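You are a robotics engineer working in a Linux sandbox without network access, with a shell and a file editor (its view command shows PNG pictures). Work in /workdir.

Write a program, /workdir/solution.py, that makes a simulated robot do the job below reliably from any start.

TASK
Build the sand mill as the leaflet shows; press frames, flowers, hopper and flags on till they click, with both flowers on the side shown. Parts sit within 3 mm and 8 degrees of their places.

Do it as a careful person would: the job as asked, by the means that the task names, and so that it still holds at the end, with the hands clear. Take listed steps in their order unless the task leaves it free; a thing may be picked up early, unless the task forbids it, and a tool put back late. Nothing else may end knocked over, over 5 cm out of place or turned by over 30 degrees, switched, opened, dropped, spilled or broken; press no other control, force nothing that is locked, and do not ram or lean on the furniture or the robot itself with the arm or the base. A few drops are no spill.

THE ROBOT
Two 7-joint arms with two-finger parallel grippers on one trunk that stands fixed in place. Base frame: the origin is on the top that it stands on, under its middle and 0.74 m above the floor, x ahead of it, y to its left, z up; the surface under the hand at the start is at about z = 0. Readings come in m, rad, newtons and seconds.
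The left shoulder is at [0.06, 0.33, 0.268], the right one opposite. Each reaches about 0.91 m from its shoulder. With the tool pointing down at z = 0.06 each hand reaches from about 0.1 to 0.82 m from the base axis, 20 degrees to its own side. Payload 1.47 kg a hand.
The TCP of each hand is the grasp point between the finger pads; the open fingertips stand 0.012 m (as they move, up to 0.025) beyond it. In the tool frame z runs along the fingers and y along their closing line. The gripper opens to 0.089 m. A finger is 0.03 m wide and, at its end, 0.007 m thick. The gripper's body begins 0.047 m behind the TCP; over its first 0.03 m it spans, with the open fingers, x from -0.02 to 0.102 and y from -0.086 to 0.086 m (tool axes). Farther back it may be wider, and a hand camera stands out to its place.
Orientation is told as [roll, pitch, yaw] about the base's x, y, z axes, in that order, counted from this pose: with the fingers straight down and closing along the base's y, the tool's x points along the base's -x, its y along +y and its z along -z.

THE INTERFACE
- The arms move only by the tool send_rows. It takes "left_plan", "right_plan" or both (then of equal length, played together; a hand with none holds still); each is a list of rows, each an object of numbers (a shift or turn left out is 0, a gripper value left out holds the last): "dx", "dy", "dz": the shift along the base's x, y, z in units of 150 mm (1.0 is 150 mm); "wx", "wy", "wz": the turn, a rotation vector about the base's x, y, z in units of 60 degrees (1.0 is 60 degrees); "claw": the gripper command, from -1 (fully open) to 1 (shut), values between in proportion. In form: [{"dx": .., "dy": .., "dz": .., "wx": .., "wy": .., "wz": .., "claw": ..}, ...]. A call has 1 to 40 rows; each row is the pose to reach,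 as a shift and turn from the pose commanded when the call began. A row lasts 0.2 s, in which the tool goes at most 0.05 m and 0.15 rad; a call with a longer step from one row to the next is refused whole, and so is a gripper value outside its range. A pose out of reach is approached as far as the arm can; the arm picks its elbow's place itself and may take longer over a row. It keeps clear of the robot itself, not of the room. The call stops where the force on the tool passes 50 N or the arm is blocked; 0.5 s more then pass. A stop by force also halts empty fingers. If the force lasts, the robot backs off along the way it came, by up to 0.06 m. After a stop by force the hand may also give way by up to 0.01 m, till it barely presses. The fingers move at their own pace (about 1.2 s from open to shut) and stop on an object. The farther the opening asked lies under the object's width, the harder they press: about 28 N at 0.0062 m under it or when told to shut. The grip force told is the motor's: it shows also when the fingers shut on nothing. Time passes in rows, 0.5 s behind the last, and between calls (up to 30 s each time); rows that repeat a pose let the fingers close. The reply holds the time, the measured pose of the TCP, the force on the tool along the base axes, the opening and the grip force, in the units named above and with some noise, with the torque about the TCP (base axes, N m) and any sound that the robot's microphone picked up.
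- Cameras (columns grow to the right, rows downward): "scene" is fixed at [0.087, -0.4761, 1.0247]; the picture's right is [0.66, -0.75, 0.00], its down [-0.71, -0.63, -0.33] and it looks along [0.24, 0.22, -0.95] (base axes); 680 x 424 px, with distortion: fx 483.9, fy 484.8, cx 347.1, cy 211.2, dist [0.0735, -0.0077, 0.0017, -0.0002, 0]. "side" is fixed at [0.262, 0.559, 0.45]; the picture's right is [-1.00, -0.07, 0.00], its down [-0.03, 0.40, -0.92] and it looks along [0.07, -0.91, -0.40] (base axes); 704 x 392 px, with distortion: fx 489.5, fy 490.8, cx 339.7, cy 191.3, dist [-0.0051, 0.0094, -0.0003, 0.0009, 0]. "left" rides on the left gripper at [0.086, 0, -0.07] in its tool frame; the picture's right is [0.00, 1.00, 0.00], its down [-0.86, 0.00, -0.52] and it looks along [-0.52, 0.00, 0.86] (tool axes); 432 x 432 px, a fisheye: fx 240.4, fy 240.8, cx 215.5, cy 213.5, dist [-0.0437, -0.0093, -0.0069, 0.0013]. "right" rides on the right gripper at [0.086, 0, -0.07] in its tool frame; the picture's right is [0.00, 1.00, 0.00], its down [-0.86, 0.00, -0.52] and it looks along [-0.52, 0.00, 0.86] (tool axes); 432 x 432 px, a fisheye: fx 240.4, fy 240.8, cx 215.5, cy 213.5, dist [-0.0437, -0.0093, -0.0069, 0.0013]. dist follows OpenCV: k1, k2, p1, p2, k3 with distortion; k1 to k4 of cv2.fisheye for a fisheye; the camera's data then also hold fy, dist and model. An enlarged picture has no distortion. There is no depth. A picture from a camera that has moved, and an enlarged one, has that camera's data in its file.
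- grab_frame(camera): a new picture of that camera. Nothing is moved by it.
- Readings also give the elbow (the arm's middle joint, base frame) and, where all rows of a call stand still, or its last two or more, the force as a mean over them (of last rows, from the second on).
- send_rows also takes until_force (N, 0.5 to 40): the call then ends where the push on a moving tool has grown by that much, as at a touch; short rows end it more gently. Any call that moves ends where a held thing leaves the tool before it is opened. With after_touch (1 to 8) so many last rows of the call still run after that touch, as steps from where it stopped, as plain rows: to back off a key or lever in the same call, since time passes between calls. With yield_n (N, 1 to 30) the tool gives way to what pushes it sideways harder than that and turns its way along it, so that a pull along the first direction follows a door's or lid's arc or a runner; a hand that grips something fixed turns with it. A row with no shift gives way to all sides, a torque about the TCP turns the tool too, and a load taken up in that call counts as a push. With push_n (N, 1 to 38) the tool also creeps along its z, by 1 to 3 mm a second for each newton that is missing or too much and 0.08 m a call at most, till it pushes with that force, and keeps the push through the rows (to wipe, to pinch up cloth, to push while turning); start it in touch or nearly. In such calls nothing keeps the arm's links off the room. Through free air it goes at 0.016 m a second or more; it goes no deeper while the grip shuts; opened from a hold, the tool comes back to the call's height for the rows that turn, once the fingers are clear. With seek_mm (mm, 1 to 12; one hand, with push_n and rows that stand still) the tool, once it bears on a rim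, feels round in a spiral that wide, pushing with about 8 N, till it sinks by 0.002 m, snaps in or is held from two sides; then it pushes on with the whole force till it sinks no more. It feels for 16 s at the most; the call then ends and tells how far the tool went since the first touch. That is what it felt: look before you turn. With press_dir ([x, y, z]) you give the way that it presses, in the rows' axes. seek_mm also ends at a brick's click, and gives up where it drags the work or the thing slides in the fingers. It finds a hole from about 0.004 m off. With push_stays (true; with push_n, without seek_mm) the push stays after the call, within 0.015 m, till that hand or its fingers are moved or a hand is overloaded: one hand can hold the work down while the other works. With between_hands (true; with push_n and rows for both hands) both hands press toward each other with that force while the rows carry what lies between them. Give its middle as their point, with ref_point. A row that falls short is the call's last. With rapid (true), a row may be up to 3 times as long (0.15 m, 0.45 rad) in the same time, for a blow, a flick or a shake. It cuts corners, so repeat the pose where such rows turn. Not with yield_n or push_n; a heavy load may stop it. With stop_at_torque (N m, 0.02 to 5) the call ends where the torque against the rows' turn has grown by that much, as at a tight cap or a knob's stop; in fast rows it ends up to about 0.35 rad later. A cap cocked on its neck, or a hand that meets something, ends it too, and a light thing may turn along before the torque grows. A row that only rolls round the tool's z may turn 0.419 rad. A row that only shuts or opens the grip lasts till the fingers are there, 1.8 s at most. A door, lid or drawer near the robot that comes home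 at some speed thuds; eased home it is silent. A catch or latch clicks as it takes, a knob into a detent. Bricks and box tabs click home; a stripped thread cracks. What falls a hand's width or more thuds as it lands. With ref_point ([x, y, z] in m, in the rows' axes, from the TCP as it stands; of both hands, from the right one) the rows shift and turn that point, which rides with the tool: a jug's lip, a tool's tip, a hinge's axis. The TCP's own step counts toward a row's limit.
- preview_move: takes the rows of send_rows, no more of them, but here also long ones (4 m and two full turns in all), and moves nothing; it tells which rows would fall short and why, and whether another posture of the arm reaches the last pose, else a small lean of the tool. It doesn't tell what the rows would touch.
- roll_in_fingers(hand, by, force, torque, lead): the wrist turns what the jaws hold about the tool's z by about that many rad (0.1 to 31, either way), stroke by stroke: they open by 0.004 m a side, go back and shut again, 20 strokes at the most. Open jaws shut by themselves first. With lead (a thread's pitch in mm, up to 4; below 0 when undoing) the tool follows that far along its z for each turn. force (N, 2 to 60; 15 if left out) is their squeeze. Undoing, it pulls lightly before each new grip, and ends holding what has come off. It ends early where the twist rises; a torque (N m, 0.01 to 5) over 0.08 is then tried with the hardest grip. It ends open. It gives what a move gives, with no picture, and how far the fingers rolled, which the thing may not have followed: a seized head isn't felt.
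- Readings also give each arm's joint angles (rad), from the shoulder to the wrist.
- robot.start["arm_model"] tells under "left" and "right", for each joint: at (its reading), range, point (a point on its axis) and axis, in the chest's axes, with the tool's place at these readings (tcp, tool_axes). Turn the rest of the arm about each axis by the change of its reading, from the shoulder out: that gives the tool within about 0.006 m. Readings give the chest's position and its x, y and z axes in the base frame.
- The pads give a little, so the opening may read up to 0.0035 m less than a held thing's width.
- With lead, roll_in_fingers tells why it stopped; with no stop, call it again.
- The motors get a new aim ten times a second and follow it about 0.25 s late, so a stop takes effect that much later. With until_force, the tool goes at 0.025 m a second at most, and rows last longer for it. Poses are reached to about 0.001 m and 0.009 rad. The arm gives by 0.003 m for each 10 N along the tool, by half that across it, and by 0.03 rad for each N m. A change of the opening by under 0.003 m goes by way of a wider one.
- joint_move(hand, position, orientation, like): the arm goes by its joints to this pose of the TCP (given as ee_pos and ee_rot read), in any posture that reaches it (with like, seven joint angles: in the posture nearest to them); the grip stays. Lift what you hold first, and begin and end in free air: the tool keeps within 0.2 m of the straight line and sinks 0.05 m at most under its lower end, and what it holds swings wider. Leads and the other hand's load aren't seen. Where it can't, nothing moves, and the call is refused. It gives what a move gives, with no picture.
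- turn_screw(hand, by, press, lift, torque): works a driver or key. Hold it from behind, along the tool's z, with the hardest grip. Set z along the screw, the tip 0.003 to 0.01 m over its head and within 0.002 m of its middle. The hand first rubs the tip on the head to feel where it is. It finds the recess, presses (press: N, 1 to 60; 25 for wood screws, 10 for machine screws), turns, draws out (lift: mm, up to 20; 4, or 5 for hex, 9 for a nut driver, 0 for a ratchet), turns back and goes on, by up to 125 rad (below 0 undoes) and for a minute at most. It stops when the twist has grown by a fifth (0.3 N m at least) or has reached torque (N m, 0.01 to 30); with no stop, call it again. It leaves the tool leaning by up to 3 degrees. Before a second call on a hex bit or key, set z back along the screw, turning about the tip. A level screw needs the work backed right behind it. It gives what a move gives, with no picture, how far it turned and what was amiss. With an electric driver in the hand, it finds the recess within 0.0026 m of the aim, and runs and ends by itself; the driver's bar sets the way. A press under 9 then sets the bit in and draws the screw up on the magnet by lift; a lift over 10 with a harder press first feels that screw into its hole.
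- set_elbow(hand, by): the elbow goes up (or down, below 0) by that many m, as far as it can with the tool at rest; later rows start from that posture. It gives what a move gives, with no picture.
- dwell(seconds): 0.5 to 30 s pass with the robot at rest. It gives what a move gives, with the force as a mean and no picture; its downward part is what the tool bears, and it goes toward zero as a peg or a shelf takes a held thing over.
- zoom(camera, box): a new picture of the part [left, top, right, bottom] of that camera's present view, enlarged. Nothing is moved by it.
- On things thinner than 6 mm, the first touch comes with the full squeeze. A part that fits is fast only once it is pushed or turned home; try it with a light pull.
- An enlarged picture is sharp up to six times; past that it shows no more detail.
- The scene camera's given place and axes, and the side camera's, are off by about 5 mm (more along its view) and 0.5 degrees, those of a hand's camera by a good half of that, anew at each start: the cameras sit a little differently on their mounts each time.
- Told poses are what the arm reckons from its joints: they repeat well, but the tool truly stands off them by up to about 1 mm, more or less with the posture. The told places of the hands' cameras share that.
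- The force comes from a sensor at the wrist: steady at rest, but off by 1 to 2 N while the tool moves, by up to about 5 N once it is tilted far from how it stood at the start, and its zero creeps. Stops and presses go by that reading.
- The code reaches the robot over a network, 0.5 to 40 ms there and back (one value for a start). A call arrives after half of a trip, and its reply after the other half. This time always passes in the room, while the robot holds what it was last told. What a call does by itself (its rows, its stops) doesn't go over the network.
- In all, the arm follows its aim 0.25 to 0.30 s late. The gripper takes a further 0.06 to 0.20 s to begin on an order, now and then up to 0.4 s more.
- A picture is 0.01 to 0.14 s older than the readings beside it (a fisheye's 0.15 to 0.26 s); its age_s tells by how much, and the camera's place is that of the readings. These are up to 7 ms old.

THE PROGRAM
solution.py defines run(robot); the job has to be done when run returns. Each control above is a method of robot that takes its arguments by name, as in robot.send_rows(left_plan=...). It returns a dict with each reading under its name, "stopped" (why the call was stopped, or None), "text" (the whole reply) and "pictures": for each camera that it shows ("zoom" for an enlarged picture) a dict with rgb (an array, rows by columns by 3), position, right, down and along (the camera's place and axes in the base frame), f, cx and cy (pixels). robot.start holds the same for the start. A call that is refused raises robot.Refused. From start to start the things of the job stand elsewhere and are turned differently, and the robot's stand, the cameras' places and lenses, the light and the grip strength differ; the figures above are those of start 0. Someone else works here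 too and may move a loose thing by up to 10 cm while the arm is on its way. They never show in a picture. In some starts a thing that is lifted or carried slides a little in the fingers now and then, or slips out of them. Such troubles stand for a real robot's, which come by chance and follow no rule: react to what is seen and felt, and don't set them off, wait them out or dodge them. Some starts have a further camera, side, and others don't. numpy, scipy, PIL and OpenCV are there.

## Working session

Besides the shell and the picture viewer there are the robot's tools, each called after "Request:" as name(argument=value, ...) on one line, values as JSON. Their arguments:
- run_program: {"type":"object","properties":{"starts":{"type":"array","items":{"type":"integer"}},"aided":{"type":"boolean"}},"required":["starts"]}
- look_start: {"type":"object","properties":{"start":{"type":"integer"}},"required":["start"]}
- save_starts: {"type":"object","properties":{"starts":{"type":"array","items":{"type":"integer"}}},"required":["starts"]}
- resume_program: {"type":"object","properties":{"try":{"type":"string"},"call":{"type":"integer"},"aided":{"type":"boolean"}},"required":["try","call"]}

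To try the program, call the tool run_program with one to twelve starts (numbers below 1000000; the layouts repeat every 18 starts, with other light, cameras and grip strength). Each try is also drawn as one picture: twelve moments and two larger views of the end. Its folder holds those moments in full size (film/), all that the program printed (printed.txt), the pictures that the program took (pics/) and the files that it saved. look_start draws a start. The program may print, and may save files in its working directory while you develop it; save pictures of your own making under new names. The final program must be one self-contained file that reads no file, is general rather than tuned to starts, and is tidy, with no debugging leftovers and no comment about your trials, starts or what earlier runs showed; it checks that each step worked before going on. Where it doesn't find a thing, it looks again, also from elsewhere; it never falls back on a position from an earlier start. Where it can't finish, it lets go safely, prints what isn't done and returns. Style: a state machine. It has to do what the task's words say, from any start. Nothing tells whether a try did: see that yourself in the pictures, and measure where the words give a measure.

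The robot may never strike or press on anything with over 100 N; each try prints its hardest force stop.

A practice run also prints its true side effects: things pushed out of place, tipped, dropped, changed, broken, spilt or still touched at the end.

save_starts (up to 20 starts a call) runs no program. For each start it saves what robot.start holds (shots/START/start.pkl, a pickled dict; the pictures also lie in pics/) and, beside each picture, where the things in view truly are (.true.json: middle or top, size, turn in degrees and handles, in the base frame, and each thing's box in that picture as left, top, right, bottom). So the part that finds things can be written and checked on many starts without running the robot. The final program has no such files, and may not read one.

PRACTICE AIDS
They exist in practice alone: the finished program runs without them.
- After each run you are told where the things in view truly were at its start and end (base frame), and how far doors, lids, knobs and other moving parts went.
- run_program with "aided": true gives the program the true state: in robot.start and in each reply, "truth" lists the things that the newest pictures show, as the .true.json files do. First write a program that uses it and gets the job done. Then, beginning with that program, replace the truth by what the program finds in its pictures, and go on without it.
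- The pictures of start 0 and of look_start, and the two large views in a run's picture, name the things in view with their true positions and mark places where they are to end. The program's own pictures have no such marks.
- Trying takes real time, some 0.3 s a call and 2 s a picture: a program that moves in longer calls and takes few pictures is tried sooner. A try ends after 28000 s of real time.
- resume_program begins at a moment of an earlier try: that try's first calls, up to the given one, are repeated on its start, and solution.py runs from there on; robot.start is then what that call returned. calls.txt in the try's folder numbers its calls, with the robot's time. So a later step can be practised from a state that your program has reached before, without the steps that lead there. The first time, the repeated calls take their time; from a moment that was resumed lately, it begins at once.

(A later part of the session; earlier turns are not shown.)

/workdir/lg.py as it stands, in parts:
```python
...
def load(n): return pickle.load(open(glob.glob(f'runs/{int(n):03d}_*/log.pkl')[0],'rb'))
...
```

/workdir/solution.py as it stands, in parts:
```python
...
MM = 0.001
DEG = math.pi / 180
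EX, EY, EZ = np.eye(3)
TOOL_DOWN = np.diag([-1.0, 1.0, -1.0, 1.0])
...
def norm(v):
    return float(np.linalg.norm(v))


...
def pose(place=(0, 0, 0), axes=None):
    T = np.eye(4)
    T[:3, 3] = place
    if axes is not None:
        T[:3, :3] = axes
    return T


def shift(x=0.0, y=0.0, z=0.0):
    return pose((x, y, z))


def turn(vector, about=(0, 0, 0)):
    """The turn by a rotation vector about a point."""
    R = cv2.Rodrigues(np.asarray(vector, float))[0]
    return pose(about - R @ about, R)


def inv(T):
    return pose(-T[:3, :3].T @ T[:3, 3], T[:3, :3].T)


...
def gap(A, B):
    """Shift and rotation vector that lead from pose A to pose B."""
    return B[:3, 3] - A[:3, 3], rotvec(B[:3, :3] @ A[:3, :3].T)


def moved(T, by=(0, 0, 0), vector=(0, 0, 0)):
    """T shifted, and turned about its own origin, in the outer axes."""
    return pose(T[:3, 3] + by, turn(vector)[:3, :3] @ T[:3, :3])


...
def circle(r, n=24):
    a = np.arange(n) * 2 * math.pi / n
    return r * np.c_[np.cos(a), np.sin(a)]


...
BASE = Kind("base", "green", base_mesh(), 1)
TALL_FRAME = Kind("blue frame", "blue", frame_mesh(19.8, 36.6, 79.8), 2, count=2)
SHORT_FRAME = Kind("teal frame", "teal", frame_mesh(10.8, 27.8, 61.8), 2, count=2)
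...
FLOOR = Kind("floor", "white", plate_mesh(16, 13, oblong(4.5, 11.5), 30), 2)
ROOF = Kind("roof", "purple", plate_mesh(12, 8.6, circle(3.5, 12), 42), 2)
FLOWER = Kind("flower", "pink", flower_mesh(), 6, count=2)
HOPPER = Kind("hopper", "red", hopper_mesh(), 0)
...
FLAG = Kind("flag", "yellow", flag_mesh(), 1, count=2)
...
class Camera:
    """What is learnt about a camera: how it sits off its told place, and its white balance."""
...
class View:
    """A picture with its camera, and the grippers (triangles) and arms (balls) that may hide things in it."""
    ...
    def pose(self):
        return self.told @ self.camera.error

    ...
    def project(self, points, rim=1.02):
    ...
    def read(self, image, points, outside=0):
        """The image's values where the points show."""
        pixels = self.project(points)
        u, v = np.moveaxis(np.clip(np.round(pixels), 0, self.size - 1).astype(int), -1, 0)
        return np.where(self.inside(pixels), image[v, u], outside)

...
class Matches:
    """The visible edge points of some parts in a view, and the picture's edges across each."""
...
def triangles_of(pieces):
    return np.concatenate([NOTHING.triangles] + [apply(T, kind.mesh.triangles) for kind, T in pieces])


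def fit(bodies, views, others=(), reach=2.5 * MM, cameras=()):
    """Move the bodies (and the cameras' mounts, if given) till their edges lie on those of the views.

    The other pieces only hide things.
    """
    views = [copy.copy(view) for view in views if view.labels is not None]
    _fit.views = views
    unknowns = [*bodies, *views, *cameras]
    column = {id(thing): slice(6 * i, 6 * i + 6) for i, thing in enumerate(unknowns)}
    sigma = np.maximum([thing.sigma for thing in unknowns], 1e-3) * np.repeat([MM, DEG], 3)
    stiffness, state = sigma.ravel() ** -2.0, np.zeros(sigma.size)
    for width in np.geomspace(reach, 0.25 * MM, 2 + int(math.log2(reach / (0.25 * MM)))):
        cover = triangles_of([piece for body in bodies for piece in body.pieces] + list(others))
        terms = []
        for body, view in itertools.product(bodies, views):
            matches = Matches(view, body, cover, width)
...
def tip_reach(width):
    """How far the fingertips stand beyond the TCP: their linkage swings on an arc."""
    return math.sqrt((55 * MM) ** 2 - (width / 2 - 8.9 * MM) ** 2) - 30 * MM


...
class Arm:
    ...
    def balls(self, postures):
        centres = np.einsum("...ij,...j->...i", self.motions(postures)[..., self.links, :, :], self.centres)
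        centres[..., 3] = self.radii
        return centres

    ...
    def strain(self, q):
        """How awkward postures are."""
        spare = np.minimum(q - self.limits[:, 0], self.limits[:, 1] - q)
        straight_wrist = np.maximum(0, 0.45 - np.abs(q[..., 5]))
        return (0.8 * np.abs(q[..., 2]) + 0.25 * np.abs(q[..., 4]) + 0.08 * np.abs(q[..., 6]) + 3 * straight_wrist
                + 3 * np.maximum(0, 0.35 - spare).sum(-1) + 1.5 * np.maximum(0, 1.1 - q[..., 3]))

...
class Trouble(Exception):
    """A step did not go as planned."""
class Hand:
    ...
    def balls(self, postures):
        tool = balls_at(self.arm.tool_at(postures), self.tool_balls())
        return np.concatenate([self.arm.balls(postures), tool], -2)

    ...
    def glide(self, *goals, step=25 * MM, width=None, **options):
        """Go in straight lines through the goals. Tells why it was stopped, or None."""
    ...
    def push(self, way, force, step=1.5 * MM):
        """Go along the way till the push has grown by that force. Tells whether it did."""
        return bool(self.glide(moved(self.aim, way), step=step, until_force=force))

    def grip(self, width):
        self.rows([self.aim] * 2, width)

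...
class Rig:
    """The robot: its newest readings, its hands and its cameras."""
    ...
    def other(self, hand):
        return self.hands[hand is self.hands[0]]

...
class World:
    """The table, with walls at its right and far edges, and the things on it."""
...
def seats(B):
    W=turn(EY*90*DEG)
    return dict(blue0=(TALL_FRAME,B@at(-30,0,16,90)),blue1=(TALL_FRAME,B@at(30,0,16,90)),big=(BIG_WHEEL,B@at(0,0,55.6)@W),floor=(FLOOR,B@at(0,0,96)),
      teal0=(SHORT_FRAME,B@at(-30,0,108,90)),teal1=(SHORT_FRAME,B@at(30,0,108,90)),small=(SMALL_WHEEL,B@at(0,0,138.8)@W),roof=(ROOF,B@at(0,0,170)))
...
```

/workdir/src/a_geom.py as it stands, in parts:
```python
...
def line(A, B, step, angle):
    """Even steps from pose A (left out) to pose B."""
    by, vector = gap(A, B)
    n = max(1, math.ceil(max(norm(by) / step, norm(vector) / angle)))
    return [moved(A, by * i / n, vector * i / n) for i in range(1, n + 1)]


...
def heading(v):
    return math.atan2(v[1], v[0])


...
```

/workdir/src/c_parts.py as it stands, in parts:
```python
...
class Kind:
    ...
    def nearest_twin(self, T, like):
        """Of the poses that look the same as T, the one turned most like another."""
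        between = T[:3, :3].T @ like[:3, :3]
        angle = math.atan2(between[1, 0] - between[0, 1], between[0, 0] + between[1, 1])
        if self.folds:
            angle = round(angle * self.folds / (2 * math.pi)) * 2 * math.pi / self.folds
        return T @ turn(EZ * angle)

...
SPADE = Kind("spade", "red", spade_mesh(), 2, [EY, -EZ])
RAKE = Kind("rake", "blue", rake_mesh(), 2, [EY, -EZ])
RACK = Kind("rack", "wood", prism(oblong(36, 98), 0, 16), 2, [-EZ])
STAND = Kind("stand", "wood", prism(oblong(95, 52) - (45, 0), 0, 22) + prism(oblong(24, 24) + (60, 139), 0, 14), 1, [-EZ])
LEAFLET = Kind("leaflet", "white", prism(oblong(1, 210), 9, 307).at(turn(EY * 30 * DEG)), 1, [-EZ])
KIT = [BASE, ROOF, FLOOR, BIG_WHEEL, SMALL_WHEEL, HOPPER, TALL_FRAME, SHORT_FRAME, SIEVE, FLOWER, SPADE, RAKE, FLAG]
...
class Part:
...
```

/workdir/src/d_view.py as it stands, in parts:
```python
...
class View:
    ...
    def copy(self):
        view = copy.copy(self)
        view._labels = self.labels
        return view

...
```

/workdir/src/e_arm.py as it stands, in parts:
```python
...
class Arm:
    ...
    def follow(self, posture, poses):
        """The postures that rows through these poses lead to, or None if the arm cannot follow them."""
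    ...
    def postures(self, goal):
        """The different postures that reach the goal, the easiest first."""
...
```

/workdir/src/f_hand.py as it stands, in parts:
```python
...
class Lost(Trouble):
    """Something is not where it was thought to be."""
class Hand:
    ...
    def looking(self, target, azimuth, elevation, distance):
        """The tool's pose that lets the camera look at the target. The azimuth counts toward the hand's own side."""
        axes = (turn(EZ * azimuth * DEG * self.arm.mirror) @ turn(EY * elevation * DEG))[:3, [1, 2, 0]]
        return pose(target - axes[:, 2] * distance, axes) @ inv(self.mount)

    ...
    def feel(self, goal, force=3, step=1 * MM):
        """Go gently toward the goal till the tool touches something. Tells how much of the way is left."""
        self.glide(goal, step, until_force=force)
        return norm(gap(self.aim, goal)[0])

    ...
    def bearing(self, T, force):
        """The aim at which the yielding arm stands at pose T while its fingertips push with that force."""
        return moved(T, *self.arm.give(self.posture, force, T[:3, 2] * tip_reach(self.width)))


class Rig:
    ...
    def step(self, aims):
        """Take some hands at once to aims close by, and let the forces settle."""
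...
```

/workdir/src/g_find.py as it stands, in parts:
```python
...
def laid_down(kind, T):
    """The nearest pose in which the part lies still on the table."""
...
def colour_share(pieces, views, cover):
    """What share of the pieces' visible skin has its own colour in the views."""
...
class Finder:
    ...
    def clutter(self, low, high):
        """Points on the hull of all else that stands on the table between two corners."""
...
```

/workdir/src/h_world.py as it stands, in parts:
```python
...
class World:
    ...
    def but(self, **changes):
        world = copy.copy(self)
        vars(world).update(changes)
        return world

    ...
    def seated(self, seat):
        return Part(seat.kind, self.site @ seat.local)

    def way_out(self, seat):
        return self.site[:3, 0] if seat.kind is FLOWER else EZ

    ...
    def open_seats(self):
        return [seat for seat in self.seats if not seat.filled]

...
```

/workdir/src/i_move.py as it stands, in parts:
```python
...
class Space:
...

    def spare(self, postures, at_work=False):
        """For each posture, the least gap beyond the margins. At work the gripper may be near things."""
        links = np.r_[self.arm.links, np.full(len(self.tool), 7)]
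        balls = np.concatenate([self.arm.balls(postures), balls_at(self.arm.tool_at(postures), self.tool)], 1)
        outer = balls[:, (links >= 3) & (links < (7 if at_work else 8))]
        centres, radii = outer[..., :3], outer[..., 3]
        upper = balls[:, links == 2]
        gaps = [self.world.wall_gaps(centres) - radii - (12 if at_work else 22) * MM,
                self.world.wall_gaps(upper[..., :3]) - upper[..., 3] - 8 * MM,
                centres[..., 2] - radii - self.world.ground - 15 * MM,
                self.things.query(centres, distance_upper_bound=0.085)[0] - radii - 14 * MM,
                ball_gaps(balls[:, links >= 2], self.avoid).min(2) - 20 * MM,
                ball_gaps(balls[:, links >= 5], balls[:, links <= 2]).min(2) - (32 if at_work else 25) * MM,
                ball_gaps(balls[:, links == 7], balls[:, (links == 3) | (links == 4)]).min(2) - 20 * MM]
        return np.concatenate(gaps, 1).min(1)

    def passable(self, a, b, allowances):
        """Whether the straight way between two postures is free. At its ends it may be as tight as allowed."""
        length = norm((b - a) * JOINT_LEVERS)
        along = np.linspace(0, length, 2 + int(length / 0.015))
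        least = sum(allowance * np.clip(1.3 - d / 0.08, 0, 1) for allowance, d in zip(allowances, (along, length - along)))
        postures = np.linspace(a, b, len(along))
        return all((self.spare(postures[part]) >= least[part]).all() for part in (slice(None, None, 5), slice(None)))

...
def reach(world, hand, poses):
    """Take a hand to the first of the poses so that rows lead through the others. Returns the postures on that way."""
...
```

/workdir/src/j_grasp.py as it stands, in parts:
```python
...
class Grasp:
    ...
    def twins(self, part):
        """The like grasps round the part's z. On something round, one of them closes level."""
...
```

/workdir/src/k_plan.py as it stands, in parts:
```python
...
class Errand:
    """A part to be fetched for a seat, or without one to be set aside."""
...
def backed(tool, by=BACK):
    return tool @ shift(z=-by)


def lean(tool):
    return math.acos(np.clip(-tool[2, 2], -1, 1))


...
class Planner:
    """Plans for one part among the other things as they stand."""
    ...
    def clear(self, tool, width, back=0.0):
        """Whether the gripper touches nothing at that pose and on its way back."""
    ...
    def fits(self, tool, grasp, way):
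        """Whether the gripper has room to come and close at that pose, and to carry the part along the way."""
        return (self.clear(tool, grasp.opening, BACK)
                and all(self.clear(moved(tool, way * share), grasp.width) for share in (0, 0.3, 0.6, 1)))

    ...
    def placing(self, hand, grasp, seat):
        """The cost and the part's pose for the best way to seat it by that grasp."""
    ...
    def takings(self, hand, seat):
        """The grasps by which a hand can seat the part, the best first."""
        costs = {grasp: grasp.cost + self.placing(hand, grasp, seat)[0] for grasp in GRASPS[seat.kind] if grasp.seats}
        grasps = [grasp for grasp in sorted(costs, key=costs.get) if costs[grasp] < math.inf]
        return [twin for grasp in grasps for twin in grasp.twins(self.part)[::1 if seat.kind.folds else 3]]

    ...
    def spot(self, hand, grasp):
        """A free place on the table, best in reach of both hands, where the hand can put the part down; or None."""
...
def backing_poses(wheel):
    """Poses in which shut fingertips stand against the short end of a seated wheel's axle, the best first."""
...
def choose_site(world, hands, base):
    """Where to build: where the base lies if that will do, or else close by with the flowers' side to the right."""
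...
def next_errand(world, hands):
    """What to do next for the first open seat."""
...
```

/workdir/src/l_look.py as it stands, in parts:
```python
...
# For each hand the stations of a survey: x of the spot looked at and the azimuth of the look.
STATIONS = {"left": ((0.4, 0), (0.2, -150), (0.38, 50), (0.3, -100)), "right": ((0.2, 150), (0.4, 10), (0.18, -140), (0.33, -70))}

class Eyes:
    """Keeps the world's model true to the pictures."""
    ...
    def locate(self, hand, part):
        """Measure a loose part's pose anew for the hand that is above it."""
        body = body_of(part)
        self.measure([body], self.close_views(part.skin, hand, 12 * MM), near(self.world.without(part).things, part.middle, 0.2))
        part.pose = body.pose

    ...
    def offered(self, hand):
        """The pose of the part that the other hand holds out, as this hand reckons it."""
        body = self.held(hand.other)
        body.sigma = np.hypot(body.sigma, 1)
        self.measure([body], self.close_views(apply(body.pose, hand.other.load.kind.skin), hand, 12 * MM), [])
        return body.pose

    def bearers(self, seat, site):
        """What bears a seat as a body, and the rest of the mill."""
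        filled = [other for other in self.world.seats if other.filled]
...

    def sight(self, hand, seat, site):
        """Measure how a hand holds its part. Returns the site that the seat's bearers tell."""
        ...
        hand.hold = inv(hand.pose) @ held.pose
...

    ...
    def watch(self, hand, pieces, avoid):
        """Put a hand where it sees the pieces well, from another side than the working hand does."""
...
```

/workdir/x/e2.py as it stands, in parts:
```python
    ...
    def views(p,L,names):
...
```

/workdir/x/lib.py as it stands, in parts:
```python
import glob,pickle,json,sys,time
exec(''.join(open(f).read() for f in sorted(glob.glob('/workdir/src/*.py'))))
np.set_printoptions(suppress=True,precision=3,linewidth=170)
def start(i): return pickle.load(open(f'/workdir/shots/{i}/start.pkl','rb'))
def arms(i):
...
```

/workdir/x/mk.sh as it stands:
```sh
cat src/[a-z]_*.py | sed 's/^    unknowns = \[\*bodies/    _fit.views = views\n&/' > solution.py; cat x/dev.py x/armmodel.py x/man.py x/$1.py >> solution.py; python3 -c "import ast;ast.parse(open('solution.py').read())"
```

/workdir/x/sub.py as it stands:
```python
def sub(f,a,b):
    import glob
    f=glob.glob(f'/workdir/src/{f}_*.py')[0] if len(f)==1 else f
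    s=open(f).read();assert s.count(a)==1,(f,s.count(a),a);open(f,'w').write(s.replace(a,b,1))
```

```bash
cd /workdir && python3 - <<'E'
exec(open('/workdir/x/sub.py').read())
sub('f','turn(EZ * azimuth * DEG * self.arm.mirror)','turn(EZ * azimuth * DEG * -self.arm.mirror)')
sub('l','''STATIONS = {"left": ((0.4, 0), (0.2, -150), (0.38, 50), (0.3, -100)), "right": ((0.2, 150), (0.4, 10), (0.18, -140), (0.33, -70))}''',
'''STATIONS = {"left": ((0.4, 0), (0.2, 150), (0.2, -140), (0.33, -70)),
            "right": ((0.2, -150), (0.4, 20), (0.18, 140), (0.33, -50))}''')
E
cat > src/m_job.py <<'E'
# ---------------------------------------------------------------------------
# The job
# ---------------------------------------------------------------------------

MOST_TROUBLES = 16
# Where fingertips press a seated part home: the height above its origin, their closing line and their opening (mm).
THUMBS = {TALL_FRAME: (87, EX, 35), SHORT_FRAME: (69, EX, 35), FLOOR: (12, EY, 38), ROOF: (12, EY, 38),
          HOPPER: (47, EY, 47), FLAG: (72, EX, 77)}


class State(Enum):
    SURVEY = auto()
    PLAN = auto()
    PICK_UP = auto()
    HAND_OVER = auto()
    PUT_DOWN = auto()
    INSERT = auto()
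    INSPECT = auto()
    PRESS_HOME = auto()
    RECOVER = auto()
    FINISH = auto()


class Job:
    """The state machine. Each state's method does its step, checks it and returns the next state."""

    def __init__(self, robot):
        self.rig = Rig(robot)
        self.hands = self.rig.hands
        self.world = World([hand.first_view for hand in self.hands] + [View(robot.start["pictures"]["scene"], Camera())])
        self.eyes = Eyes(self.rig, self.world)
        self.errand = None
        self.exits = {}   # for each hand that is in among things, the pose by which it gets out
        self.troubles = []

    def run(self):
        state = State.SURVEY
        while state:
            try:
                state = getattr(self, state.name.lower())()
            except Trouble as trouble:
                print(f"{state.name}: {trouble}")
                self.troubles.append(trouble)
                state = State.RECOVER if len(self.troubles) < MOST_TROUBLES else State.FINISH

    # Steps that the states share

    def enter(self, hand, poses):
        """Go to the first of the poses, to work along the others."""
        path = reach(self.world, hand, poses)
        self.exits[hand] = poses[0]
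        return path

    def leave(self, hand, step=10 * MM):
        hand.glide(self.exits[hand], step)
        del self.exits[hand]

    def close_on(self, hand, part, grasp):
        """Feel in to the grasp and shut the fingers on the part."""
        tool = part.pose @ grasp.tool
        hand.glide(backed(tool, 40 * MM))
        if hand.feel(tool, 4, 3 * MM) > 3 * MM:
            raise Lost(f"the fingers met something on their way to the {part.kind.name}")
        hand.grip(0)
        if abs(hand.width - grasp.width) > 2 * MM + 0.08 * grasp.width:
            hand.grip(grasp.opening)
            raise Lost(f"the fingers did not close on the {part.kind.name}")
        hand.load, hand.hold = part, inv(hand.pose) @ part.pose

    def let_go(self, hand, opening, back=BACK):
        hand.load, self.exits[hand] = None, backed(hand.aim, back)
        hand.grip(opening)
        self.leave(hand)

    def press(self, hand, way, least, most, clicks, backer=None):
        """Press along the way without drifting, with the least force and on till that many joints have clicked.

        A backer holds still against the push.
        """
        sides = {hand: way, backer: -way} if backer else {hand: way}
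        self.rig.step({h: h.aim for h in sides})
        starts, zero, force, depth = {h: h.aim for h in sides}, hand.force, 0.0, 0.0

        def bear(load, sunk):
            self.rig.step({h: h.bearing(moved(starts[h], way * sunk * (h is hand)), side * load) for h, side in sides.items()})
            return max(0.0, (zero - hand.force) @ way), gap(starts[hand], hand.pose)[0] @ way

        for _ in range(40):
            if force > (least if self.rig.clicks >= clicks else most) or depth > 8 * MM:
                break
            force, depth = bear(1.2 * force + 1.2, depth + 0.4 * MM)
        for share in (0.6, 0.3, 0):
            bear(share * force, depth)

    # The states

    def survey(self):
        self.eyes.survey()
        world = self.world
        if not world.mill:
            base = next(part for part in world.loose if part.kind is BASE)
            world.site = choose_site(world, self.hands, base)
            if world.site is base.pose:
                world.loose.remove(base)
                world.seats[0].filled = True
        return State.PLAN

    def plan(self):
        if self.rig.clicks < sum(seat.filled and seat.clicks for seat in self.world.seats):
            return State.PRESS_HOME
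        if not self.world.open_seats:
            return State.FINISH
        self.errand = next_errand(self.world, self.hands)
        return State.PICK_UP

    def pick_up(self):
        part, hand, grasp, seat = self.errand.part, self.errand.hand, self.errand.grasp, self.errand.seat
        planner = Planner(self.world, self.hands, part)
        tool, lift = part.pose @ grasp.tool, planner.lift()
        hand.grip(grasp.opening)
        self.enter(hand, [backed(tool), tool, moved(tool, lift)])
        planned = part.pose
        self.eyes.locate(hand, part)
        part.pose = part.kind.nearest_twin(part.pose, planned)
        grasp = min(grasp.twins(part), key=lambda twin: norm(gap(tool, part.pose @ twin.tool)[1]))
        if not planner.fits(part.pose @ grasp.tool, grasp, lift):
            raise Trouble(f"seen from close by, the {part.kind.name} needs another grasp")
        self.close_on(hand, part, grasp)
        self.world.loose.remove(part)
        self.exits[hand] = moved(hand.aim, lift)
        hand.glide(moved(hand.aim, 25 * MM * EZ), 5 * MM)
        self.leave(hand, 20 * MM)
        if seat is None or seat.kind is BASE:
            return State.PUT_DOWN
        return State.HAND_OVER if self.errand.handed_over else State.INSERT

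    def hand_over(self):
        part, giver, taker = self.errand.part, self.errand.hand, self.errand.hand.other
        planner = Planner(self.world, self.hands, part)
        given = replace(self.errand.grasp, tool=inv(giver.hold))
        meeting = planner.meeting(giver, given, planner.takings(taker, self.errand.seat))
        if not meeting:
            raise Trouble(f"the hands cannot meet with the {part.kind.name}")
        grasp, part.pose = meeting[:2]
        giving, taking = part.pose @ given.tool, part.pose @ grasp.tool
        taker.grip(grasp.opening)
        reach(self.world, giver, [giving, backed(giving, 1.5 * BACK)])
        self.enter(taker, [backed(taking, 1.5 * BACK)])
        taker.glide(backed(taking, 45 * MM))
        part.pose = self.eyes.offered(taker)
        self.close_on(taker, part, grasp)
        self.errand = replace(self.errand, hand=taker, grasp=grasp)
        del self.exits[taker]
        self.let_go(giver, given.opening, 1.5 * BACK)
        return State.INSERT

    def put_down(self):
        part, hand, seat = self.errand.part, self.errand.hand, self.errand.seat
        grasp = replace(self.errand.grasp, tool=inv(hand.hold))
        part.pose = hand.pose @ hand.hold
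        goal = self.world.site if seat else Planner(self.world, self.hands, part).spot(hand, grasp)
        if goal is None:
            raise Trouble(f"there is no place to put the {part.kind.name} down")
        tool = goal @ grasp.tool
        self.enter(hand, [moved(tool, HOVER * EZ), tool, backed(tool)])
        hand.feel(moved(tool, -1 * MM * EZ), 3, 2 * MM)
        part.pose = laid_down(part.kind, hand.pose @ hand.hold)
        self.world.loose.append(part)
        self.let_go(hand, grasp.opening)
        self.eyes.locate(hand, part)
        if seat:
            self.world.loose.remove(part)
            self.world.site, seat.filled = part.pose, True
        return State.PLAN

    def insert(self):
        world, hand, seat = self.world, self.errand.hand, self.errand.seat
        grasp = replace(self.errand.grasp, tool=inv(hand.hold))
        goal = Planner(world, self.hands, hand.load).placing(hand, self.errand.grasp, seat)[1]
        if goal is None:
            raise Trouble(f"the {hand.name} hand cannot get the {seat.kind.name} to its seat")
        site, way = world.site, world.way_out(seat)
        local = inv(site) @ goal

        def tool(out):
            return moved(site @ local, way * out) @ inv(hand.hold)

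        path = self.enter(hand, [tool(seat.free + HOVER), tool(0), backed(tool(0))])
        pieces = [(seat.kind, moved(goal, way * seat.free))] + [world.seated(bearer).piece for bearer in seat.bearers[-2:]]
        self.eyes.watch(hand.other, pieces, hand.balls(path))
        for out in (15 * MM, 4 * MM):
            hand.glide(tool(seat.free + out), 5 * MM)
            site = self.eyes.sight(hand, seat, site)
        hand.glide(tool(seat.free + 2 * MM), 1 * MM)
        self.exits[hand] = tool(seat.free + HOVER)
        if hand.feel(tool(seat.drop or 2 * MM)) > 1.5 * MM:
            raise Trouble(f"the {seat.kind.name} caught on its way in")
        if seat.clicks:
            self.press(hand, -way, 9, 17, 1 + sum(other.filled and other.clicks for other in world.seats))
        seat.filled = True
        self.let_go(hand, grasp.opening)
        return State.INSPECT

    def inspect(self):
        seat = self.errand.seat
        seat.filled = False
        part, off, angle = self.eyes.inspect(self.errand.hand, seat)
        if off > 2.8 * MM or angle > 7 * DEG:
            self.world.loose.append(part)
            raise Trouble(f"the {seat.kind.name} sits {off / MM:.1f} mm and {angle / DEG:.0f} degrees off")
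        seat.filled = True
        return State.PLAN

    def press_home(self):
        world = self.world
        clicks = sum(seat.filled and seat.clicks for seat in world.seats)
        for seat in reversed(world.seats):
            if seat.filled and seat.kind in THUMBS and self.rig.clicks < clicks:
                height, across, opening = THUMBS[seat.kind]
                top = world.seated(seat).pose @ shift(z=(height + 2) * MM + tip_reach(opening * MM))
                tools = [top @ pose(axes=np.c_[np.cross(y, -EZ), y, -EZ]) for y in (across, -across)]
                planner = Planner(world, self.hands, None)
                options = [(planner.strain(hand, [backed(tool), tool]) + norm(gap(hand.pose, tool)[0]) * 5, hand, tool)
                           for tool in tools if planner.clear(tool, opening * MM, BACK) for hand in self.hands]
                cost, hand, tool = min(options, key=lambda option: option[0], default=(math.inf, None, None))
                if cost < math.inf:
                    hand.grip(opening * MM)
                    self.enter(hand, [backed(tool), tool])
                    hand.glide(backed(tool, 10 * MM), 10 * MM)
                    hand.feel(tool)
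                    self.press(hand, -EZ, 12, 25, clicks)
                    self.leave(hand)
        if self.rig.clicks < clicks:
            raise Trouble(f"{clicks - self.rig.clicks} of the joints have not clicked")
        return State.PLAN

    def recover(self):
        for hand in list(self.exits):
            self.leave(hand)
        return State.FINISH

    def finish(self):
        return None


def run(robot):
    Job(robot).run()
E
cat > x/dev.py <<'E'
# ---- dev harness: logging, picture dumps, resume support
import builtins, pickle, time as _time, os, traceback, base64, zlib, warnings
warnings.filterwarnings('ignore',message='Gimbal');np.set_printoptions(suppress=True,precision=2,linewidth=200)
_f=open('out.txt','w')
def log(*a): builtins.print(*a,file=_f,flush=True)
def print(*a): log('!!',*a);builtins.print(*a)
def P3(T): return '(%s | %s)'%(' '.join('%.1f'%v for v in T[:3,3]/MM),' '.join('%.1f'%v for v in Rotation.from_matrix(T[:3,:3]).as_euler('xyz',degrees=True)))
def D3(A,B):
    d=gap(A,B);return '[%s | %s]'%(' '.join('%.1f'%v for v in d[0]/MM),' '.join('%.1f'%v for v in d[1]/DEG))
_call=Rig.call;_N=[0];_last=[_time.time()];JOB=[None]
def _logged(self,control,**k):
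    cpu=_time.time()-_last[0]
    try: r=_call(self,control,**k)
    except Trouble as e:
        log('   REFUSED',control,e);raise
    _N[0]+=1;_last[0]=_time.time()
    s=f"   #{_N[0]} t={self.readings['clock']} cpu {cpu:.1f} {control} {k.get('camera','')}"+' '.join(f'{a}={b}' for a,b in k.items() if a in('until_force','push_n','seek_mm','yield_n','push_stays'))
    for H in self.hands:
        h=H.name
        if k.get('hand')==h or h+'_plan' in k:
            s+=f" {h} {P3(H.pose@TOOL_DOWN)} F{r[h+'_wrist_force']} w{r[h+'_width']*1000:.1f}/{r[h+'_finger_force']:.0f}"
            if control=='joint_move': s+=" q["+' '.join('%.2f'%a for a in H.posture)+f"] dq {np.abs(H.posture-k['like']).max():.2f}"
    ex=[l for l in r['text'].split('\n') if l and not l.startswith(('left_','right_','chest','clock','left joints','right joints','truth','head pan'))] if control not in('zoom','grab_frame') else re.findall('heard.*',r['text'])
    if control not in('dwell','zoom') or ex: log(s,*ex)
    return r
Rig.call=_logged
_K=[0];_views=[None]
def dump(bodies,others):
    _K[0]+=1;ims=[];cover=triangles_of([p for b in bodies for p in b.pieces]+list(others))
    for v in _views[0][:4]:
        im=v.rgb.copy()
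        for b in bodies:
            for u in v.project(Matches(v,b,cover,.001).points): cv2.circle(im,tuple(np.round(u*16).astype(int).tolist()),6,(255,0,255) if b.pieces[0][0].colour not in('pink','purple','red') else (0,255,0),-1,cv2.LINE_AA,4)
        ims.append(cv2.resize(im,(432,432)))
    if ims: cv2.imwrite(f'fit{_K[0]:03d}.jpg',np.concatenate(ims+[0*ims[0]]*(2-len(ims)),1)[...,::-1])
    return cover
_measure=Eyes.measure
def measure(self,bodies,views,others):
    before=[b.pose for b in bodies]
    try: _measure(self,bodies,views,others)
    finally:
        cover=dump(bodies,others)
        for b,T in zip(bodies,before): log(f'  fit{_K[0]}',b.pieces[0][0].name,'s %.2f c %.2f n %d v%d'%(b.score,colour_share(b.pieces,views,cover),b.points,len(views)),P3(b.pose),'moved',D3(T,b.pose))
Eyes.measure=measure
def _wrap(cls,name,after):
    f=getattr(cls,name)
    def g(self,*a,**k):
        r=f(self,*a,**k);after(self,r,*a);return r
    setattr(cls,name,g)
_wrap(Eyes,'calibrate',lambda s,r,*a:[log('  CAM',h.name,P3(h.camera.error)) for h in s.rig.hands])
_wrap(Eyes,'sight',lambda s,r,h,*a:log('  HOLD',P3(h.hold)))
_wrap(Eyes,'inspect',lambda s,r,h,seat:log('  CHECK',seat.kind.name,'%.1f mm %.1f deg'%(r[1]/MM,r[2]/DEG),P3(inv(s.world.site)@r[0].pose)))
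def _found(s,r,kind):
    log('  FIND',kind.name,r and P3(r.pose),DEBUG);DEBUG.clear()
_wrap(Finder,'find',_found)
_KINDS={k.name:k for k in KIT+[RACK,STAND,LEAFLET]};SNAP={}
def snapshot(J,state):
    W=J.world;pp=lambda L:[(p.kind.name,p.pose) for p in L];e=J.errand
    SNAP['static']=dict(low=W.low,high=W.high,clutter=W.clutter.astype(np.float16),fixtures=pp(W.fixtures))
    SNAP.setdefault(_N[0],dict(state=state,site=W.site,filled=[s.filled for s in W.seats],loose=pp(W.loose),clicks=J.rig.clicks,surveys=J.eyes.surveys,
      readings={k:v for k,v in J.rig.readings.items() if k.startswith(('left_','right_'))},
      hands=[(h.camera.error,h.camera.gains,h.aim,h.hold,bool(h.load)) for h in J.hands],
      errand=e and (pp([e.part])[0],W.loose.index(e.part) if e.part in W.loose else None,J.hands.index(e.hand),vars(e.grasp),e.seat and W.seats.index(e.seat),e.handed_over)))
    pickle.dump(SNAP,open('snap.pkl','wb'))
def restore(J,S,s):
    W=J.world;pp=lambda L:[Part(_KINDS[n],T) for n,T in L]
    W.low,W.high,W.clutter,W.fixtures,W.ground=S['low'],S['high'],S['clutter'].astype(float),pp(S['fixtures']),0.
    W.site,W.loose,J.rig.clicks,J.eyes.surveys=s['site'],pp(s['loose']),s['clicks'],s['surveys']
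    for a,b in zip(W.seats,s['filled']): a.filled=b
    e=s['errand']
    if e: J.errand=Errand(pp([e[0]])[0] if e[1] is None else W.loose[e[1]],J.hands[e[2]],Grasp(**e[3]),None if e[4] is None else W.seats[e[4]],e[5])
    for h,(h.camera.error,h.camera.gains,h.aim,h.hold,l) in zip(J.hands,s['hands']): h.load=J.errand.part if l else None
    return State[s['state']]
HOOK=[lambda J,state:None]
def _state(st):
    f=getattr(Job,st.name.lower())
    def g(self):
        e=self.errand
        log('==',_N[0],st.name,'clicks',self.rig.clicks,*([e.part.kind.name,e.hand.name,'seat',e.seat and self.world.seats.index(e.seat),'HO'*e.handed_over,P3(e.part.pose),'lean %d'%(lean(e.part.pose@e.grasp.tool)/DEG),'cost %.1f'%e.cost] if st is State.PICK_UP else []))
        snapshot(self,st.name)
        if HOOK[0](self,st): return None
        return f(self)
    setattr(Job,st.name.lower(),g)
for _s in State: _state(_s)
RESUME=None
def run(robot):
    try:
        first=State.SURVEY
        if RESUME:
            S,s,_N[0]=pickle.loads(zlib.decompress(base64.b64decode(RESUME)))
            st=dict(robot.start);st.update(robot.dwell(seconds=0.5));st['pictures']={h:robot.grab_frame(camera=h)['pictures'][h] for h in('left','right')};st['pictures']['scene']=st['pictures']['left'];robot.start=st;_N[0]+=3
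        J=JOB[0]=Job(robot)
        if RESUME: first=restore(J,S,s)
        J.run(first)
    except Exception: log(traceback.format_exc());builtins.print('EXC',traceback.format_exc()[-300:])
E
cat > x/mk.py <<'E'
# python3 x/mk.py [extra] [run call]
import sys,glob,pickle,zlib,base64,ast
s=''.join(open(f).read() for f in sorted(glob.glob('src/*.py'))).replace('    unknowns = [*bodies','    _views[0] = list(views.values())\n    unknowns = [*bodies')+open('x/dev.py').read()
a=sys.argv[1:]
if a and not a[0][0].isdigit(): s+=open(f'x/{a.pop(0)}.py').read()
if a:
    d=glob.glob(f'runs/{a[0]}*');assert len(d)==1,d
    S=pickle.load(open(d[0]+'/snap.pkl','rb'));s+=f"\nRESUME={base64.b64encode(zlib.compress(pickle.dumps((S['static'],S[int(a[1])],int(a[1])))))!r}\n"
ast.parse(s);open('solution.py','w').write(s)
E
cat > x/s1.py <<'E'
HOOK[0]=lambda J,st: st is State.PICK_UP and J.world.open_seats[0].kind is FLOWER
E
python3 - <<'E'
exec(open('/workdir/x/sub.py').read())
sub('m','''    def run(self):
        state = State.SURVEY
''','''    def run(self, state):
''')
sub('m','Job(robot).run()','Job(robot).run(State.SURVEY)')
E
cat > x/pl.py <<'E'
# offline planner walk-through from x/w*.pkl or a snapshot
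exec(open('/workdir/x/lib.py').read())
K={k.name:k for k in KIT+[LEAFLET,RACK,STAND]}
def walk(J):
    W=J.world;t=time.time()
    if not W.mill:
        base=next(p for p in W.loose if p.kind is BASE);W.site=choose_site(W,J.hands,base);print('site',P3(W.site),'base',P3(base.pose),'%.0fs'%(time.time()-t))
        if W.site is base.pose: W.loose.remove(base);W.seats[0].filled=True
    out=[]
    try:
      for n in range(40):
        if not W.open_seats: break
        t=time.time();e=next_errand(W,J.hands);out.append('%s:%s%s%s(%d°,%.1f,%.0fs)'%(e.part.kind.name.split()[0],e.hand.name[0],'>HO'*e.handed_over,'' if e.seat else '>ASIDE',lean(e.part.pose@e.grasp.tool)/DEG,e.cost,time.time()-t))
        if e.seat: W.loose.remove(e.part);e.seat.filled=True
        else: e.part.pose=Planner(W,J.hands,e.part).spot(e.hand,e.grasp)
    except Trouble as x: out.append('FAIL '+str(x))
    print(' ',*out,flush=True)
if __name__=='__main__':
  for a in sys.argv[1:]:
    if '_' in a:
        d=glob.glob(f'runs/{a}')[0];i=int(d.split('start')[1])%18;S=pickle.load(open(d+'/snap.pkl','rb'));s=[v for k,v in S.items() if k!='static' and v['state']=='PLAN'][0];S=S['static']
        parts=s['loose']+([('base',s['site'])] if s['filled'][0] else [])+S['fixtures'];C,low,high=S['clutter'].astype(float),S['low'],S['high']
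    else:
        i=int(a);parts,C,low,high=pickle.load(open(f'x/w{i}.pkl','rb'))
        sp=[T for n,T in parts if n=='spade'][0][:3,3]*(1,1,0);parts=[p for p in parts if p[0] not in('rake','spade')]
        parts+=[('spade',pose(sp+(0,0,.004))@turn(EZ*90*DEG)),('rake',pose(sp+(0,-.066,.004))@turn(EZ*90*DEG)),('stand',pose(sp-(0,.033,0))),('rack',pose(np.mean([T[:3,3]*(1,1,0) for n,T in parts if 'frame' in n],0)))]
    class Rb: start=start(i)
    J=Job(Rb);W=J.world;W.low,W.high,W.clutter,W.ground=low,high,C,0
    W.loose=[Part(K[n],T) for n,T in parts if K[n] in KIT];W.fixtures=[Part(K[n],T) for n,T in parts if K[n] not in KIT]
    print(a,end=' ')
    try: walk(J)
    except Trouble as x: print(x)
E
export OMP_NUM_THREADS=1; (timeout 500 python3 x/pl.py 5 0 1 > a.txt 2>&1 & timeout 500 python3 x/pl.py 2 3 13 > b.txt 2>&1; wait); cat a.txt b.txt
```

```text
2 site (300.0 -29.4 0.0 | 0.0 0.0 -90.0) base (256.7 10.6 -0.0 | 0.0 -0.0 3.3) 4s
  base:r(0°,0.1,1s) blue:l(2°,0.1,2s) blue:r(6°,0.2,1s) yellow:r(1°,0.1,0s) FAIL no way was found to fetch the floor
3 site (320.0 -11.1 0.0 | 0.0 0.0 -90.0) base (270.8 -31.1 -0.0 | 0.0 -0.0 -91.2) 4s
  hopper:l>ASIDE(4°,0.0,1s) base:l(0°,0.2,1s) blue:l(1°,0.1,3s) blue:r(7°,0.2,1s) yellow:r(0°,0.1,0s) floor:l(1°,1.1,3s) teal:l(0°,0.1,3s) teal:r(5°,0.2,1s) orange:r(0°,0.3,0s) hopper:l>ASIDE(0°,0.0,7s) roof:l(3°,0.2,7s) spade:r>ASIDE(0°,0.3,22s) flower:r(35°,5.0,15s) FAIL no way was found to fetch the flower
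13 site (320.0 -357.4 0.0 | 0.0 0.0 -90.0) base (320.9 -357.4 -0.0 | -0.0 -0.0 86.0) 2s
  base:r(0°,2.1,1s) blue:r(2°,0.5,2s) blue:r(1°,0.5,1s) yellow:l(15°,3.2,0s) floor:r(14°,2.9,2s) teal:r(0°,0.1,2s) teal:r(0°,0.1,1s) orange:r(15°,0.8,0s) roof:r(0°,0.4,2s) flower:r(42°,5.3,2s) flower:r(19°,5.7,0s) rake:r(14°,1.4,1s) spade:r(25°,2.4,1s) hopper:r(0°,0.0,5s) FAIL no way was found to fetch the flag
```

```bash
cd /workdir && cat > x/t14.py <<'E'
import sys;A=sys.argv[1:];sys.argv=sys.argv[:2]
s=open('/workdir/x/pl.py').read();exec(s.replace('try: walk(J)','try: pass'))
left,right=J.hands
base=W.loose[0]
print()
for x in np.arange(.24,.43,.03):
    row=[]
    for y in np.arange(-.09,.13,.03):
        w=W.but(site=shift(x,base.pose[1,3]+y)@turn(EZ*-90*DEG),loose=[p for p in W.loose if p.kind in(RAKE,SPADE)]);r=''
        for seat in w.seats:
            if seat.kind is FLOWER:
                P=Planner(w.before(seat),J.hands,w.seated(seat))
                r+=''.join('X' if P.placing(right,g,seat)[0]<math.inf else '.' for g in GRASPS[FLOWER] if g.seats)
                r+=''.join('b' if P.clear(backed(T,.003),0,BACK) and P.strain(left,[backed(T),T])<math.inf else '-' for T in backing_poses(w.seated(seat.bearers[0]).pose))
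        row.append(r)
    print(round(x,2),*row,flush=True)
E
export OMP_NUM_THREADS=1; time (timeout 300 python3 x/t14.py 5 > a.txt 2>&1 & timeout 300 python3 x/t14.py 10 > b.txt 2>&1; wait); cat a.txt b.txt
```

```text
5 
0.24 ......-bb......bbb ......--b......--b XX..XX---......-bb XXXXXX---......--b XXXXXX---......-b- XXXXXX---......--- XXXXXX---..XX..--- XXXXXX---.XXXX.---
0.27 ......-bb......bbb ......--b......-bb XX..XX--b......-bb XXXXXX--b......-bb XXXXXX---......--- XXXXXX---......--- XXXXXX---..XX..--- XXXXXX---.XXXX.---
0.3 ......-bb......bbb ......--bX....X-bb XX..XX--bXX..XX-bb XX..XX--bXXXXXX-bb XX..XX--bXXXXXX-bb XX..XX---.XXXX.-bb XXXXXX---X.XX.X-bb XXXXXX---.XXXX.-bb
0.33 ......-bb......bbb ......-bbX....Xbbb .X..X.--bXX..XXbbb .XXXX.--bXXXXXX-bb XXXXXX-bbXXXXXX-bb XXXXXX---XXXXXX-bb XXXXXX---XXXXXX-bb XXXXXX---XXXXXXbbb
0.36 ......-bb......bbb ......-bbX....Xbbb ......-bbXX..XXbbb XX..XX--bXXXXXXbbb XXXXXX-bbXXXXXXbbb XXXXXX--bXXXXXXbbb XXXXXX--bXXXXXXbbb XXXXXX--bXXXXXXbbb
0.39 ......-bb......bbb ......-bbX....Xbbb X....X-bbXX..XXbbb XX..XX-bbXXXXXXbbb XX..XX-bbXXXXXXbbb XX..XX-bbXXXXXXbbb XX..XX-bbXXXXXXbbb XXXXXX-bbXXXXXXbbb
0.42 ......-bb......bbb ......-bbX....Xbbb XX..XX-bbXX..XXbbb XX..XX-bbXXXXXXbbb XX..XX-bbXXXXXXbbb XXXXXX-bbXXXXXXbbb XXXXXX-bbXXXXXXbbb XXXXXX-bbXXXXXXbbb
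10 
0.24 ......---......-bb X....X---......--b X....X---......--- X....X---......--- XX..XX---......--- XX..XX---.X..X.--- XXXXXX---XXXXXX--- XXXXXX---XXXXXX---
0.27 X....X---......-bb X....X-b-......-bb X....X---......-b- XX..XX---......--- XX..XX---......--- XX..XX---.X..X.--- XXXXXX---.XXXX.--- XXXXXX---XXXXXX---
0.3 X....X--bXXXXXX-bb XX..XX-bbXXXXXXbbb XX..XX---.XXXX.-bb XX..XX---XXXXXX-bb XXXXXX---..XX..-bb XXXXXX---.XXXX.-bb XXXXXX---XXXXXX--- XXXXXX---XXXXXX---
0.33 XX..XX--bXXXXXX-bb XX..XX-bbXXXXXXbbb XXXXXX--bXXXXXX-bb XXXXXX---XXXXXX-bb XXXXXX---XXXXXX-bb XXXXXX--bXXXXXX-bb XXXXXX--bXXXXXX--b XXXXXX---XXXXXX---
0.36 XXXXXX-bbXXXXXXbbb XXXXXX--bXXXXXXbbb XXXXXX-bbXXXXXXbbb XXXXXX--bXXXXXXbbb XXXXXX--bXXXXXXbbb XXXXXX--bXXXXXXbbb XXXXXX--bXXXXXX--- XXXXXX---XXXXXX---
0.39 .XXXX.---XXXXXXbbb .XXXX.---XXXXXXbbb .XXXX.---XXXXXXbbb .XXXX.---XXXXXXbbb XXXXXX---XXXXXXbbb XXXXXX---XXXXXX--- XXXXXX---XXXXXX--- XXXXXX---XXXXXX---
0.42 ......---XXXXXX-bb ......---XXXXXX-bb ......---XXXXXX-bb ......---XXXXXX-bb X....X---XXXXXX-bb X....X---XXXXXX--- XX..XX---XXXXXX--- XX..XX---XXXXXX---
real	0m53.257s
user	1m41.972s
sys	0m0.545s
```

```bash
cd /workdir && cat > x/why.py <<'E'
import inspect,textwrap
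_s=open('/workdir/src/i_move.py').read();_s=_s[_s.index('    def spare('):_s.index('    def passable')].replace('return np.concatenate(gaps, 1).min(1)','return dict(zip("wall upwall ground things avoid self1 self2".split(),[(int(g.min()*1000),int(g.min(0).argmin())) for g in gaps]))').replace('def spare','def why')
exec(textwrap.dedent(_s))
def explain(S,poses):
    Q=S.arm.postures(poses[0])
    if not Q: print('   no IK')
    for q in Q:
        p=S.arm.follow(q,[T for A,B in zip(poses,poses[1:]) for T in line(A,B,.03,.2)])
        print('   ',q,'nofollow'*(p is None),{k:v for k,v in why(S,q[None] if p is None else p,True).items() if v[0]<5})
E
cat > x/t14.py <<'E'
import sys;A=sys.argv[1:];sys.argv=sys.argv[:2]
s=open('/workdir/x/pl.py').read();exec(s.replace('try: walk(J)','try: pass'));exec(open('x/why.py').read())
left,right=J.hands
print(left.arm.limits.T,left.arm.links)
for x,y in((.3,-.05),(.33,.01),(.33,-.11)):
    w=W.but(site=shift(x,y)@turn(EZ*-90*DEG),loose=[p for p in W.loose if p.kind in(RAKE,SPADE)]);seat=w.seats[9];print(x,y)
    P=Planner(w.before(seat),J.hands,w.seated(seat))
    for T in backing_poses(w.seated(seat.bearers[0]).pose): print('  back',P3(T),P.clear(backed(T,.003),0,BACK));explain(P.spaces[left],[backed(T),T])
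    for g in GRASPS[FLOWER][:3]:
        goal=w.seated(seat).pose;T=goal@turn(EZ*(heading(goal[2]) - heading(-g.tool[:, 2])))@g.tool;print('  flower',round(lean(T)/DEG),P.fits(T,g,w.way_out(seat)*.055));explain(P.spaces[right],[moved(T,w.way_out(seat)*.055),T,backed(T)])
E
python3 x/t14.py 5
```

```text
5 [[-3.054 -2.025 -3.054 -0.052 -3.054 -1.658 -3.054]
 [ 3.054  2.059  3.054  3.159  3.054  3.107  3.054]] [0 0 0 0 0 0 0 0 1 1 2 2 2 3 3 3 4 4 5 5 5 5 5 6 6 6 6 6]
0.3 -0.05
  back (296.5 10.3 49.6 | 90.0 -90.0 0.0) True
    [-0.821  1.458  0.5    2.36  -2.049 -0.802 -0.263]  {'ground': (-102, 9), 'things': (-41, 4)}
  back (296.5 11.6 50.0 | 180.0 -80.0 -90.0) True
    [ 0.052  1.013 -0.021  2.557 -1.468 -1.445 -0.431]  {'ground': (-58, 9), 'things': (-16, 8)}
    [-0.985  1.353  0.63   2.49  -2.096 -0.54  -0.144]  {'ground': (-55, 9), 'things': (-63, 3)}
    [ 1.859 -1.177 -1.988  2.796  1.092  0.342 -2.945] nofollow {'things': (-5, 4)}
  back (296.5 12.9 52.6 | 180.0 -70.0 -90.0) True
    [-0.552  0.872  0.428  2.682 -1.587 -0.85  -0.363]  {'ground': (-11, 9), 'things': (-7, 3)}Traceback (most recent call last):
  File "/workdir/x/t14.py", line 8, in <module>
    for T in backing_poses(w.seated(seat.bearers[0]).pose): print('  back',P3(T),P.clear(backed(T,.003),0,BACK));explain(P.spaces[left],[backed(T),T])
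                                                                                                                 ~~~~~~~^^^^^^^^^^^^^^^^^^^^^^^^^^^^^^
  File "<string>", line 9, in explain
  File "<string>", line 15, in why
OverflowError: cannot convert float infinity to integer
```

```bash
cd /workdir && sed -i 's/int(g.min()\*1000)/int(min(g.min(),1)*1000)/' x/why.py && python3 x/t14.py 5
```

```text
5 [[-3.054 -2.025 -3.054 -0.052 -3.054 -1.658 -3.054]
 [ 3.054  2.059  3.054  3.159  3.054  3.107  3.054]] [0 0 0 0 0 0 0 0 1 1 2 2 2 3 3 3 4 4 5 5 5 5 5 6 6 6 6 6]
0.3 -0.05
  back (296.5 10.3 49.6 | 90.0 -90.0 0.0) True
    [-0.821  1.458  0.5    2.36  -2.049 -0.802 -0.263]  {'ground': (-102, 9), 'things': (-41, 4)}
  back (296.5 11.6 50.0 | 180.0 -80.0 -90.0) True
    [ 0.052  1.013 -0.021  2.557 -1.468 -1.445 -0.431]  {'ground': (-58, 9), 'things': (-16, 8)}
    [-0.985  1.353  0.63   2.49  -2.096 -0.54  -0.144]  {'ground': (-55, 9), 'things': (-63, 3)}
    [ 1.859 -1.177 -1.988  2.796  1.092  0.342 -2.945] nofollow {'things': (-5, 4)}
  back (296.5 12.9 52.6 | 180.0 -70.0 -90.0) True
    [-0.552  0.872  0.428  2.682 -1.587 -0.85  -0.363]  {'ground': (-11, 9), 'things': (-7, 3)}
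    [ 0.955  0.18  -0.701  2.831  1.779  1.294 -2.937]  {}
    [ 1.717  0.775 -1.355  2.87   2.032  1.88  -2.764]  {}
  flower 50 False
    [ 0.054 -0.182  0.003  2.924  1.303  0.916 -2.63 ]  {'self1': (4, 3)}
    [-0.374 -0.198  0.435  2.92   1.344  0.992 -2.65 ]  {'self1': (-11, 3)}
    [ 0.742 -0.242 -0.697  2.936  1.213  0.777 -2.58 ]  {'wall': (-59, 2), 'self1': (4, 3)}
  flower 60 True
    [-0.093 -0.011  0.001  2.875  1.328  1.094 -2.83 ]  {}
    [-0.469 -0.012  0.377  2.875  1.331  1.098 -2.831]  {'self1': (-1, 3)}
    [-0.77  -0.014  0.678  2.875  1.332  1.102 -2.832]  {'self1': (-25, 3)}
    [ 0.605 -0.015 -0.698  2.876  1.323  1.085 -2.827]  {'wall': (-18, 2)}
  flower 70 True
    [-0.907  0.24   0.677  2.814  1.242  1.117 -2.951] nofollow {'wall': (-41, 3)}
0.33 0.01
  back (326.5 70.3 49.6 | 90.0 -90.0 0.0) False
    [-0.897  1.392  0.503  2.22  -2.259 -0.918  0.008]  {'ground': (-91, 10), 'things': (-59, 4)}
  back (326.5 71.6 50.0 | 180.0 -80.0 -90.0) True
    [-0.539  1.039  0.238  2.412 -1.888 -1.1   -0.214]  {'ground': (-56, 9), 'things': (-55, 10)}
  back (326.5 72.9 52.6 | 180.0 -70.0 -90.0) True
    [-0.022  0.183 -0.001  2.754  1.474  1.234 -2.925] nofollow {}
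    [ 0.306  0.193 -0.324  2.753  1.498  1.292 -2.929] nofollow {}
    [-0.709  0.233  0.674  2.758  1.415  1.098 -2.909] nofollow {}
    [ 0.688  0.24  -0.7    2.752  1.533  1.379 -2.934] nofollow {}
  flower 50 False
    [ 0.295 -0.059  0.003  2.795  1.507  0.824 -2.602]  {}
    [-0.379 -0.075  0.676  2.794  1.525  0.868 -2.605]  {'self1': (3, 3)}
    [ 0.995 -0.077 -0.696  2.796  1.486  0.778 -2.598]  {'wall': (-24, 2)}
  flower 60 True
    [ 0.16   0.067  0.001  2.775  1.553  1.026 -2.793]  {}
    [ 0.507  0.071 -0.346  2.775  1.561  1.048 -2.793]  {}
    [-0.516  0.085  0.675  2.775  1.533  0.976 -2.792]  {'self1': (2, 3)}
    [ 0.86   0.087 -0.698  2.775  1.572  1.078 -2.794]  {}
  flower 70 True
    [-0.419  0.844  0.218  2.517 -1.746 -1.017 -0.184]  {'wall': (-67, 2), 'things': (-40, 9)}
    [ 0.046  0.231 -0.001  2.731  1.55   1.22  -2.95 ]  {}
    [-0.642  0.296  0.673  2.733  1.479  1.047 -2.941] nofollow {'wall': (-25, 2)}
    [ 0.732  0.296 -0.672  2.731  1.618  1.393 -2.948]  {}
0.33 -0.11
  back (326.5 -49.7 49.6 | 90.0 -90.0 0.0) False
    [-0.566  1.448  0.553  2.288 -1.762 -0.874 -0.363]  {'ground': (-104, 9), 'things': (-50, 2)}
  back (326.5 -48.4 50.0 | 180.0 -80.0 -90.0) True
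    [ 0.257  1.003 -0.003  2.422 -1.278 -1.476 -0.275]  {'ground': (-54, 9), 'things': (-56, 9)}
    [ 1.132  0.581 -0.741  2.657  2.053  1.718 -2.937]  {}
    [-1.34   1.854  0.811  2.616 -1.343  0.165 -1.044]  {'ground': (-59, 9), 'things': (-60, 1)}
  back (326.5 -47.1 52.6 | 180.0 -70.0 -90.0) True
    [ 0.126  0.789  0.101  2.538 -1.292 -1.195 -0.209]  {'ground': (-5, 9), 'things': (-20, 9)}
    [ 0.431  0.23  -0.001  2.675  1.909  1.133 -2.904]  {}
    [-0.925  1.292  0.87   2.642 -1.36  -0.281 -0.634]  {'ground': (-11, 9), 'things': (-41, 3)}
    [ 1.144  0.296 -0.7    2.688  1.967  1.3   -2.846]  {}
  flower 50 False
    [-0.203 -0.071  0.002  2.801  1.084  1.015 -2.662]  {}
    [-0.706 -0.079  0.507  2.797  1.108  1.047 -2.678]  {}
    [ 0.491 -0.095 -0.695  2.807  1.044  0.964 -2.634]  {'wall': (-28, 3)}
  flower 60 False
    [-0.316  0.091  0.001  2.736  1.109  1.167 -2.817]  {'wall': (-18, 14)}
    [-0.792  0.101  0.474  2.74   1.082  1.128 -2.798]  {'wall': (-23, 3)}
    [ 0.386  0.122 -0.697  2.73   1.151  1.234 -2.846]  {'wall': (-18, 14)}
  flower 70 False
    [-0.402  0.27  -0.001  2.659  1.108  1.311 -2.94 ]  {'wall': (-38, 3)}
    [-0.841  0.294  0.426  2.669  1.04   1.21  -2.89 ]  {'wall': (-66, 3)}
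```

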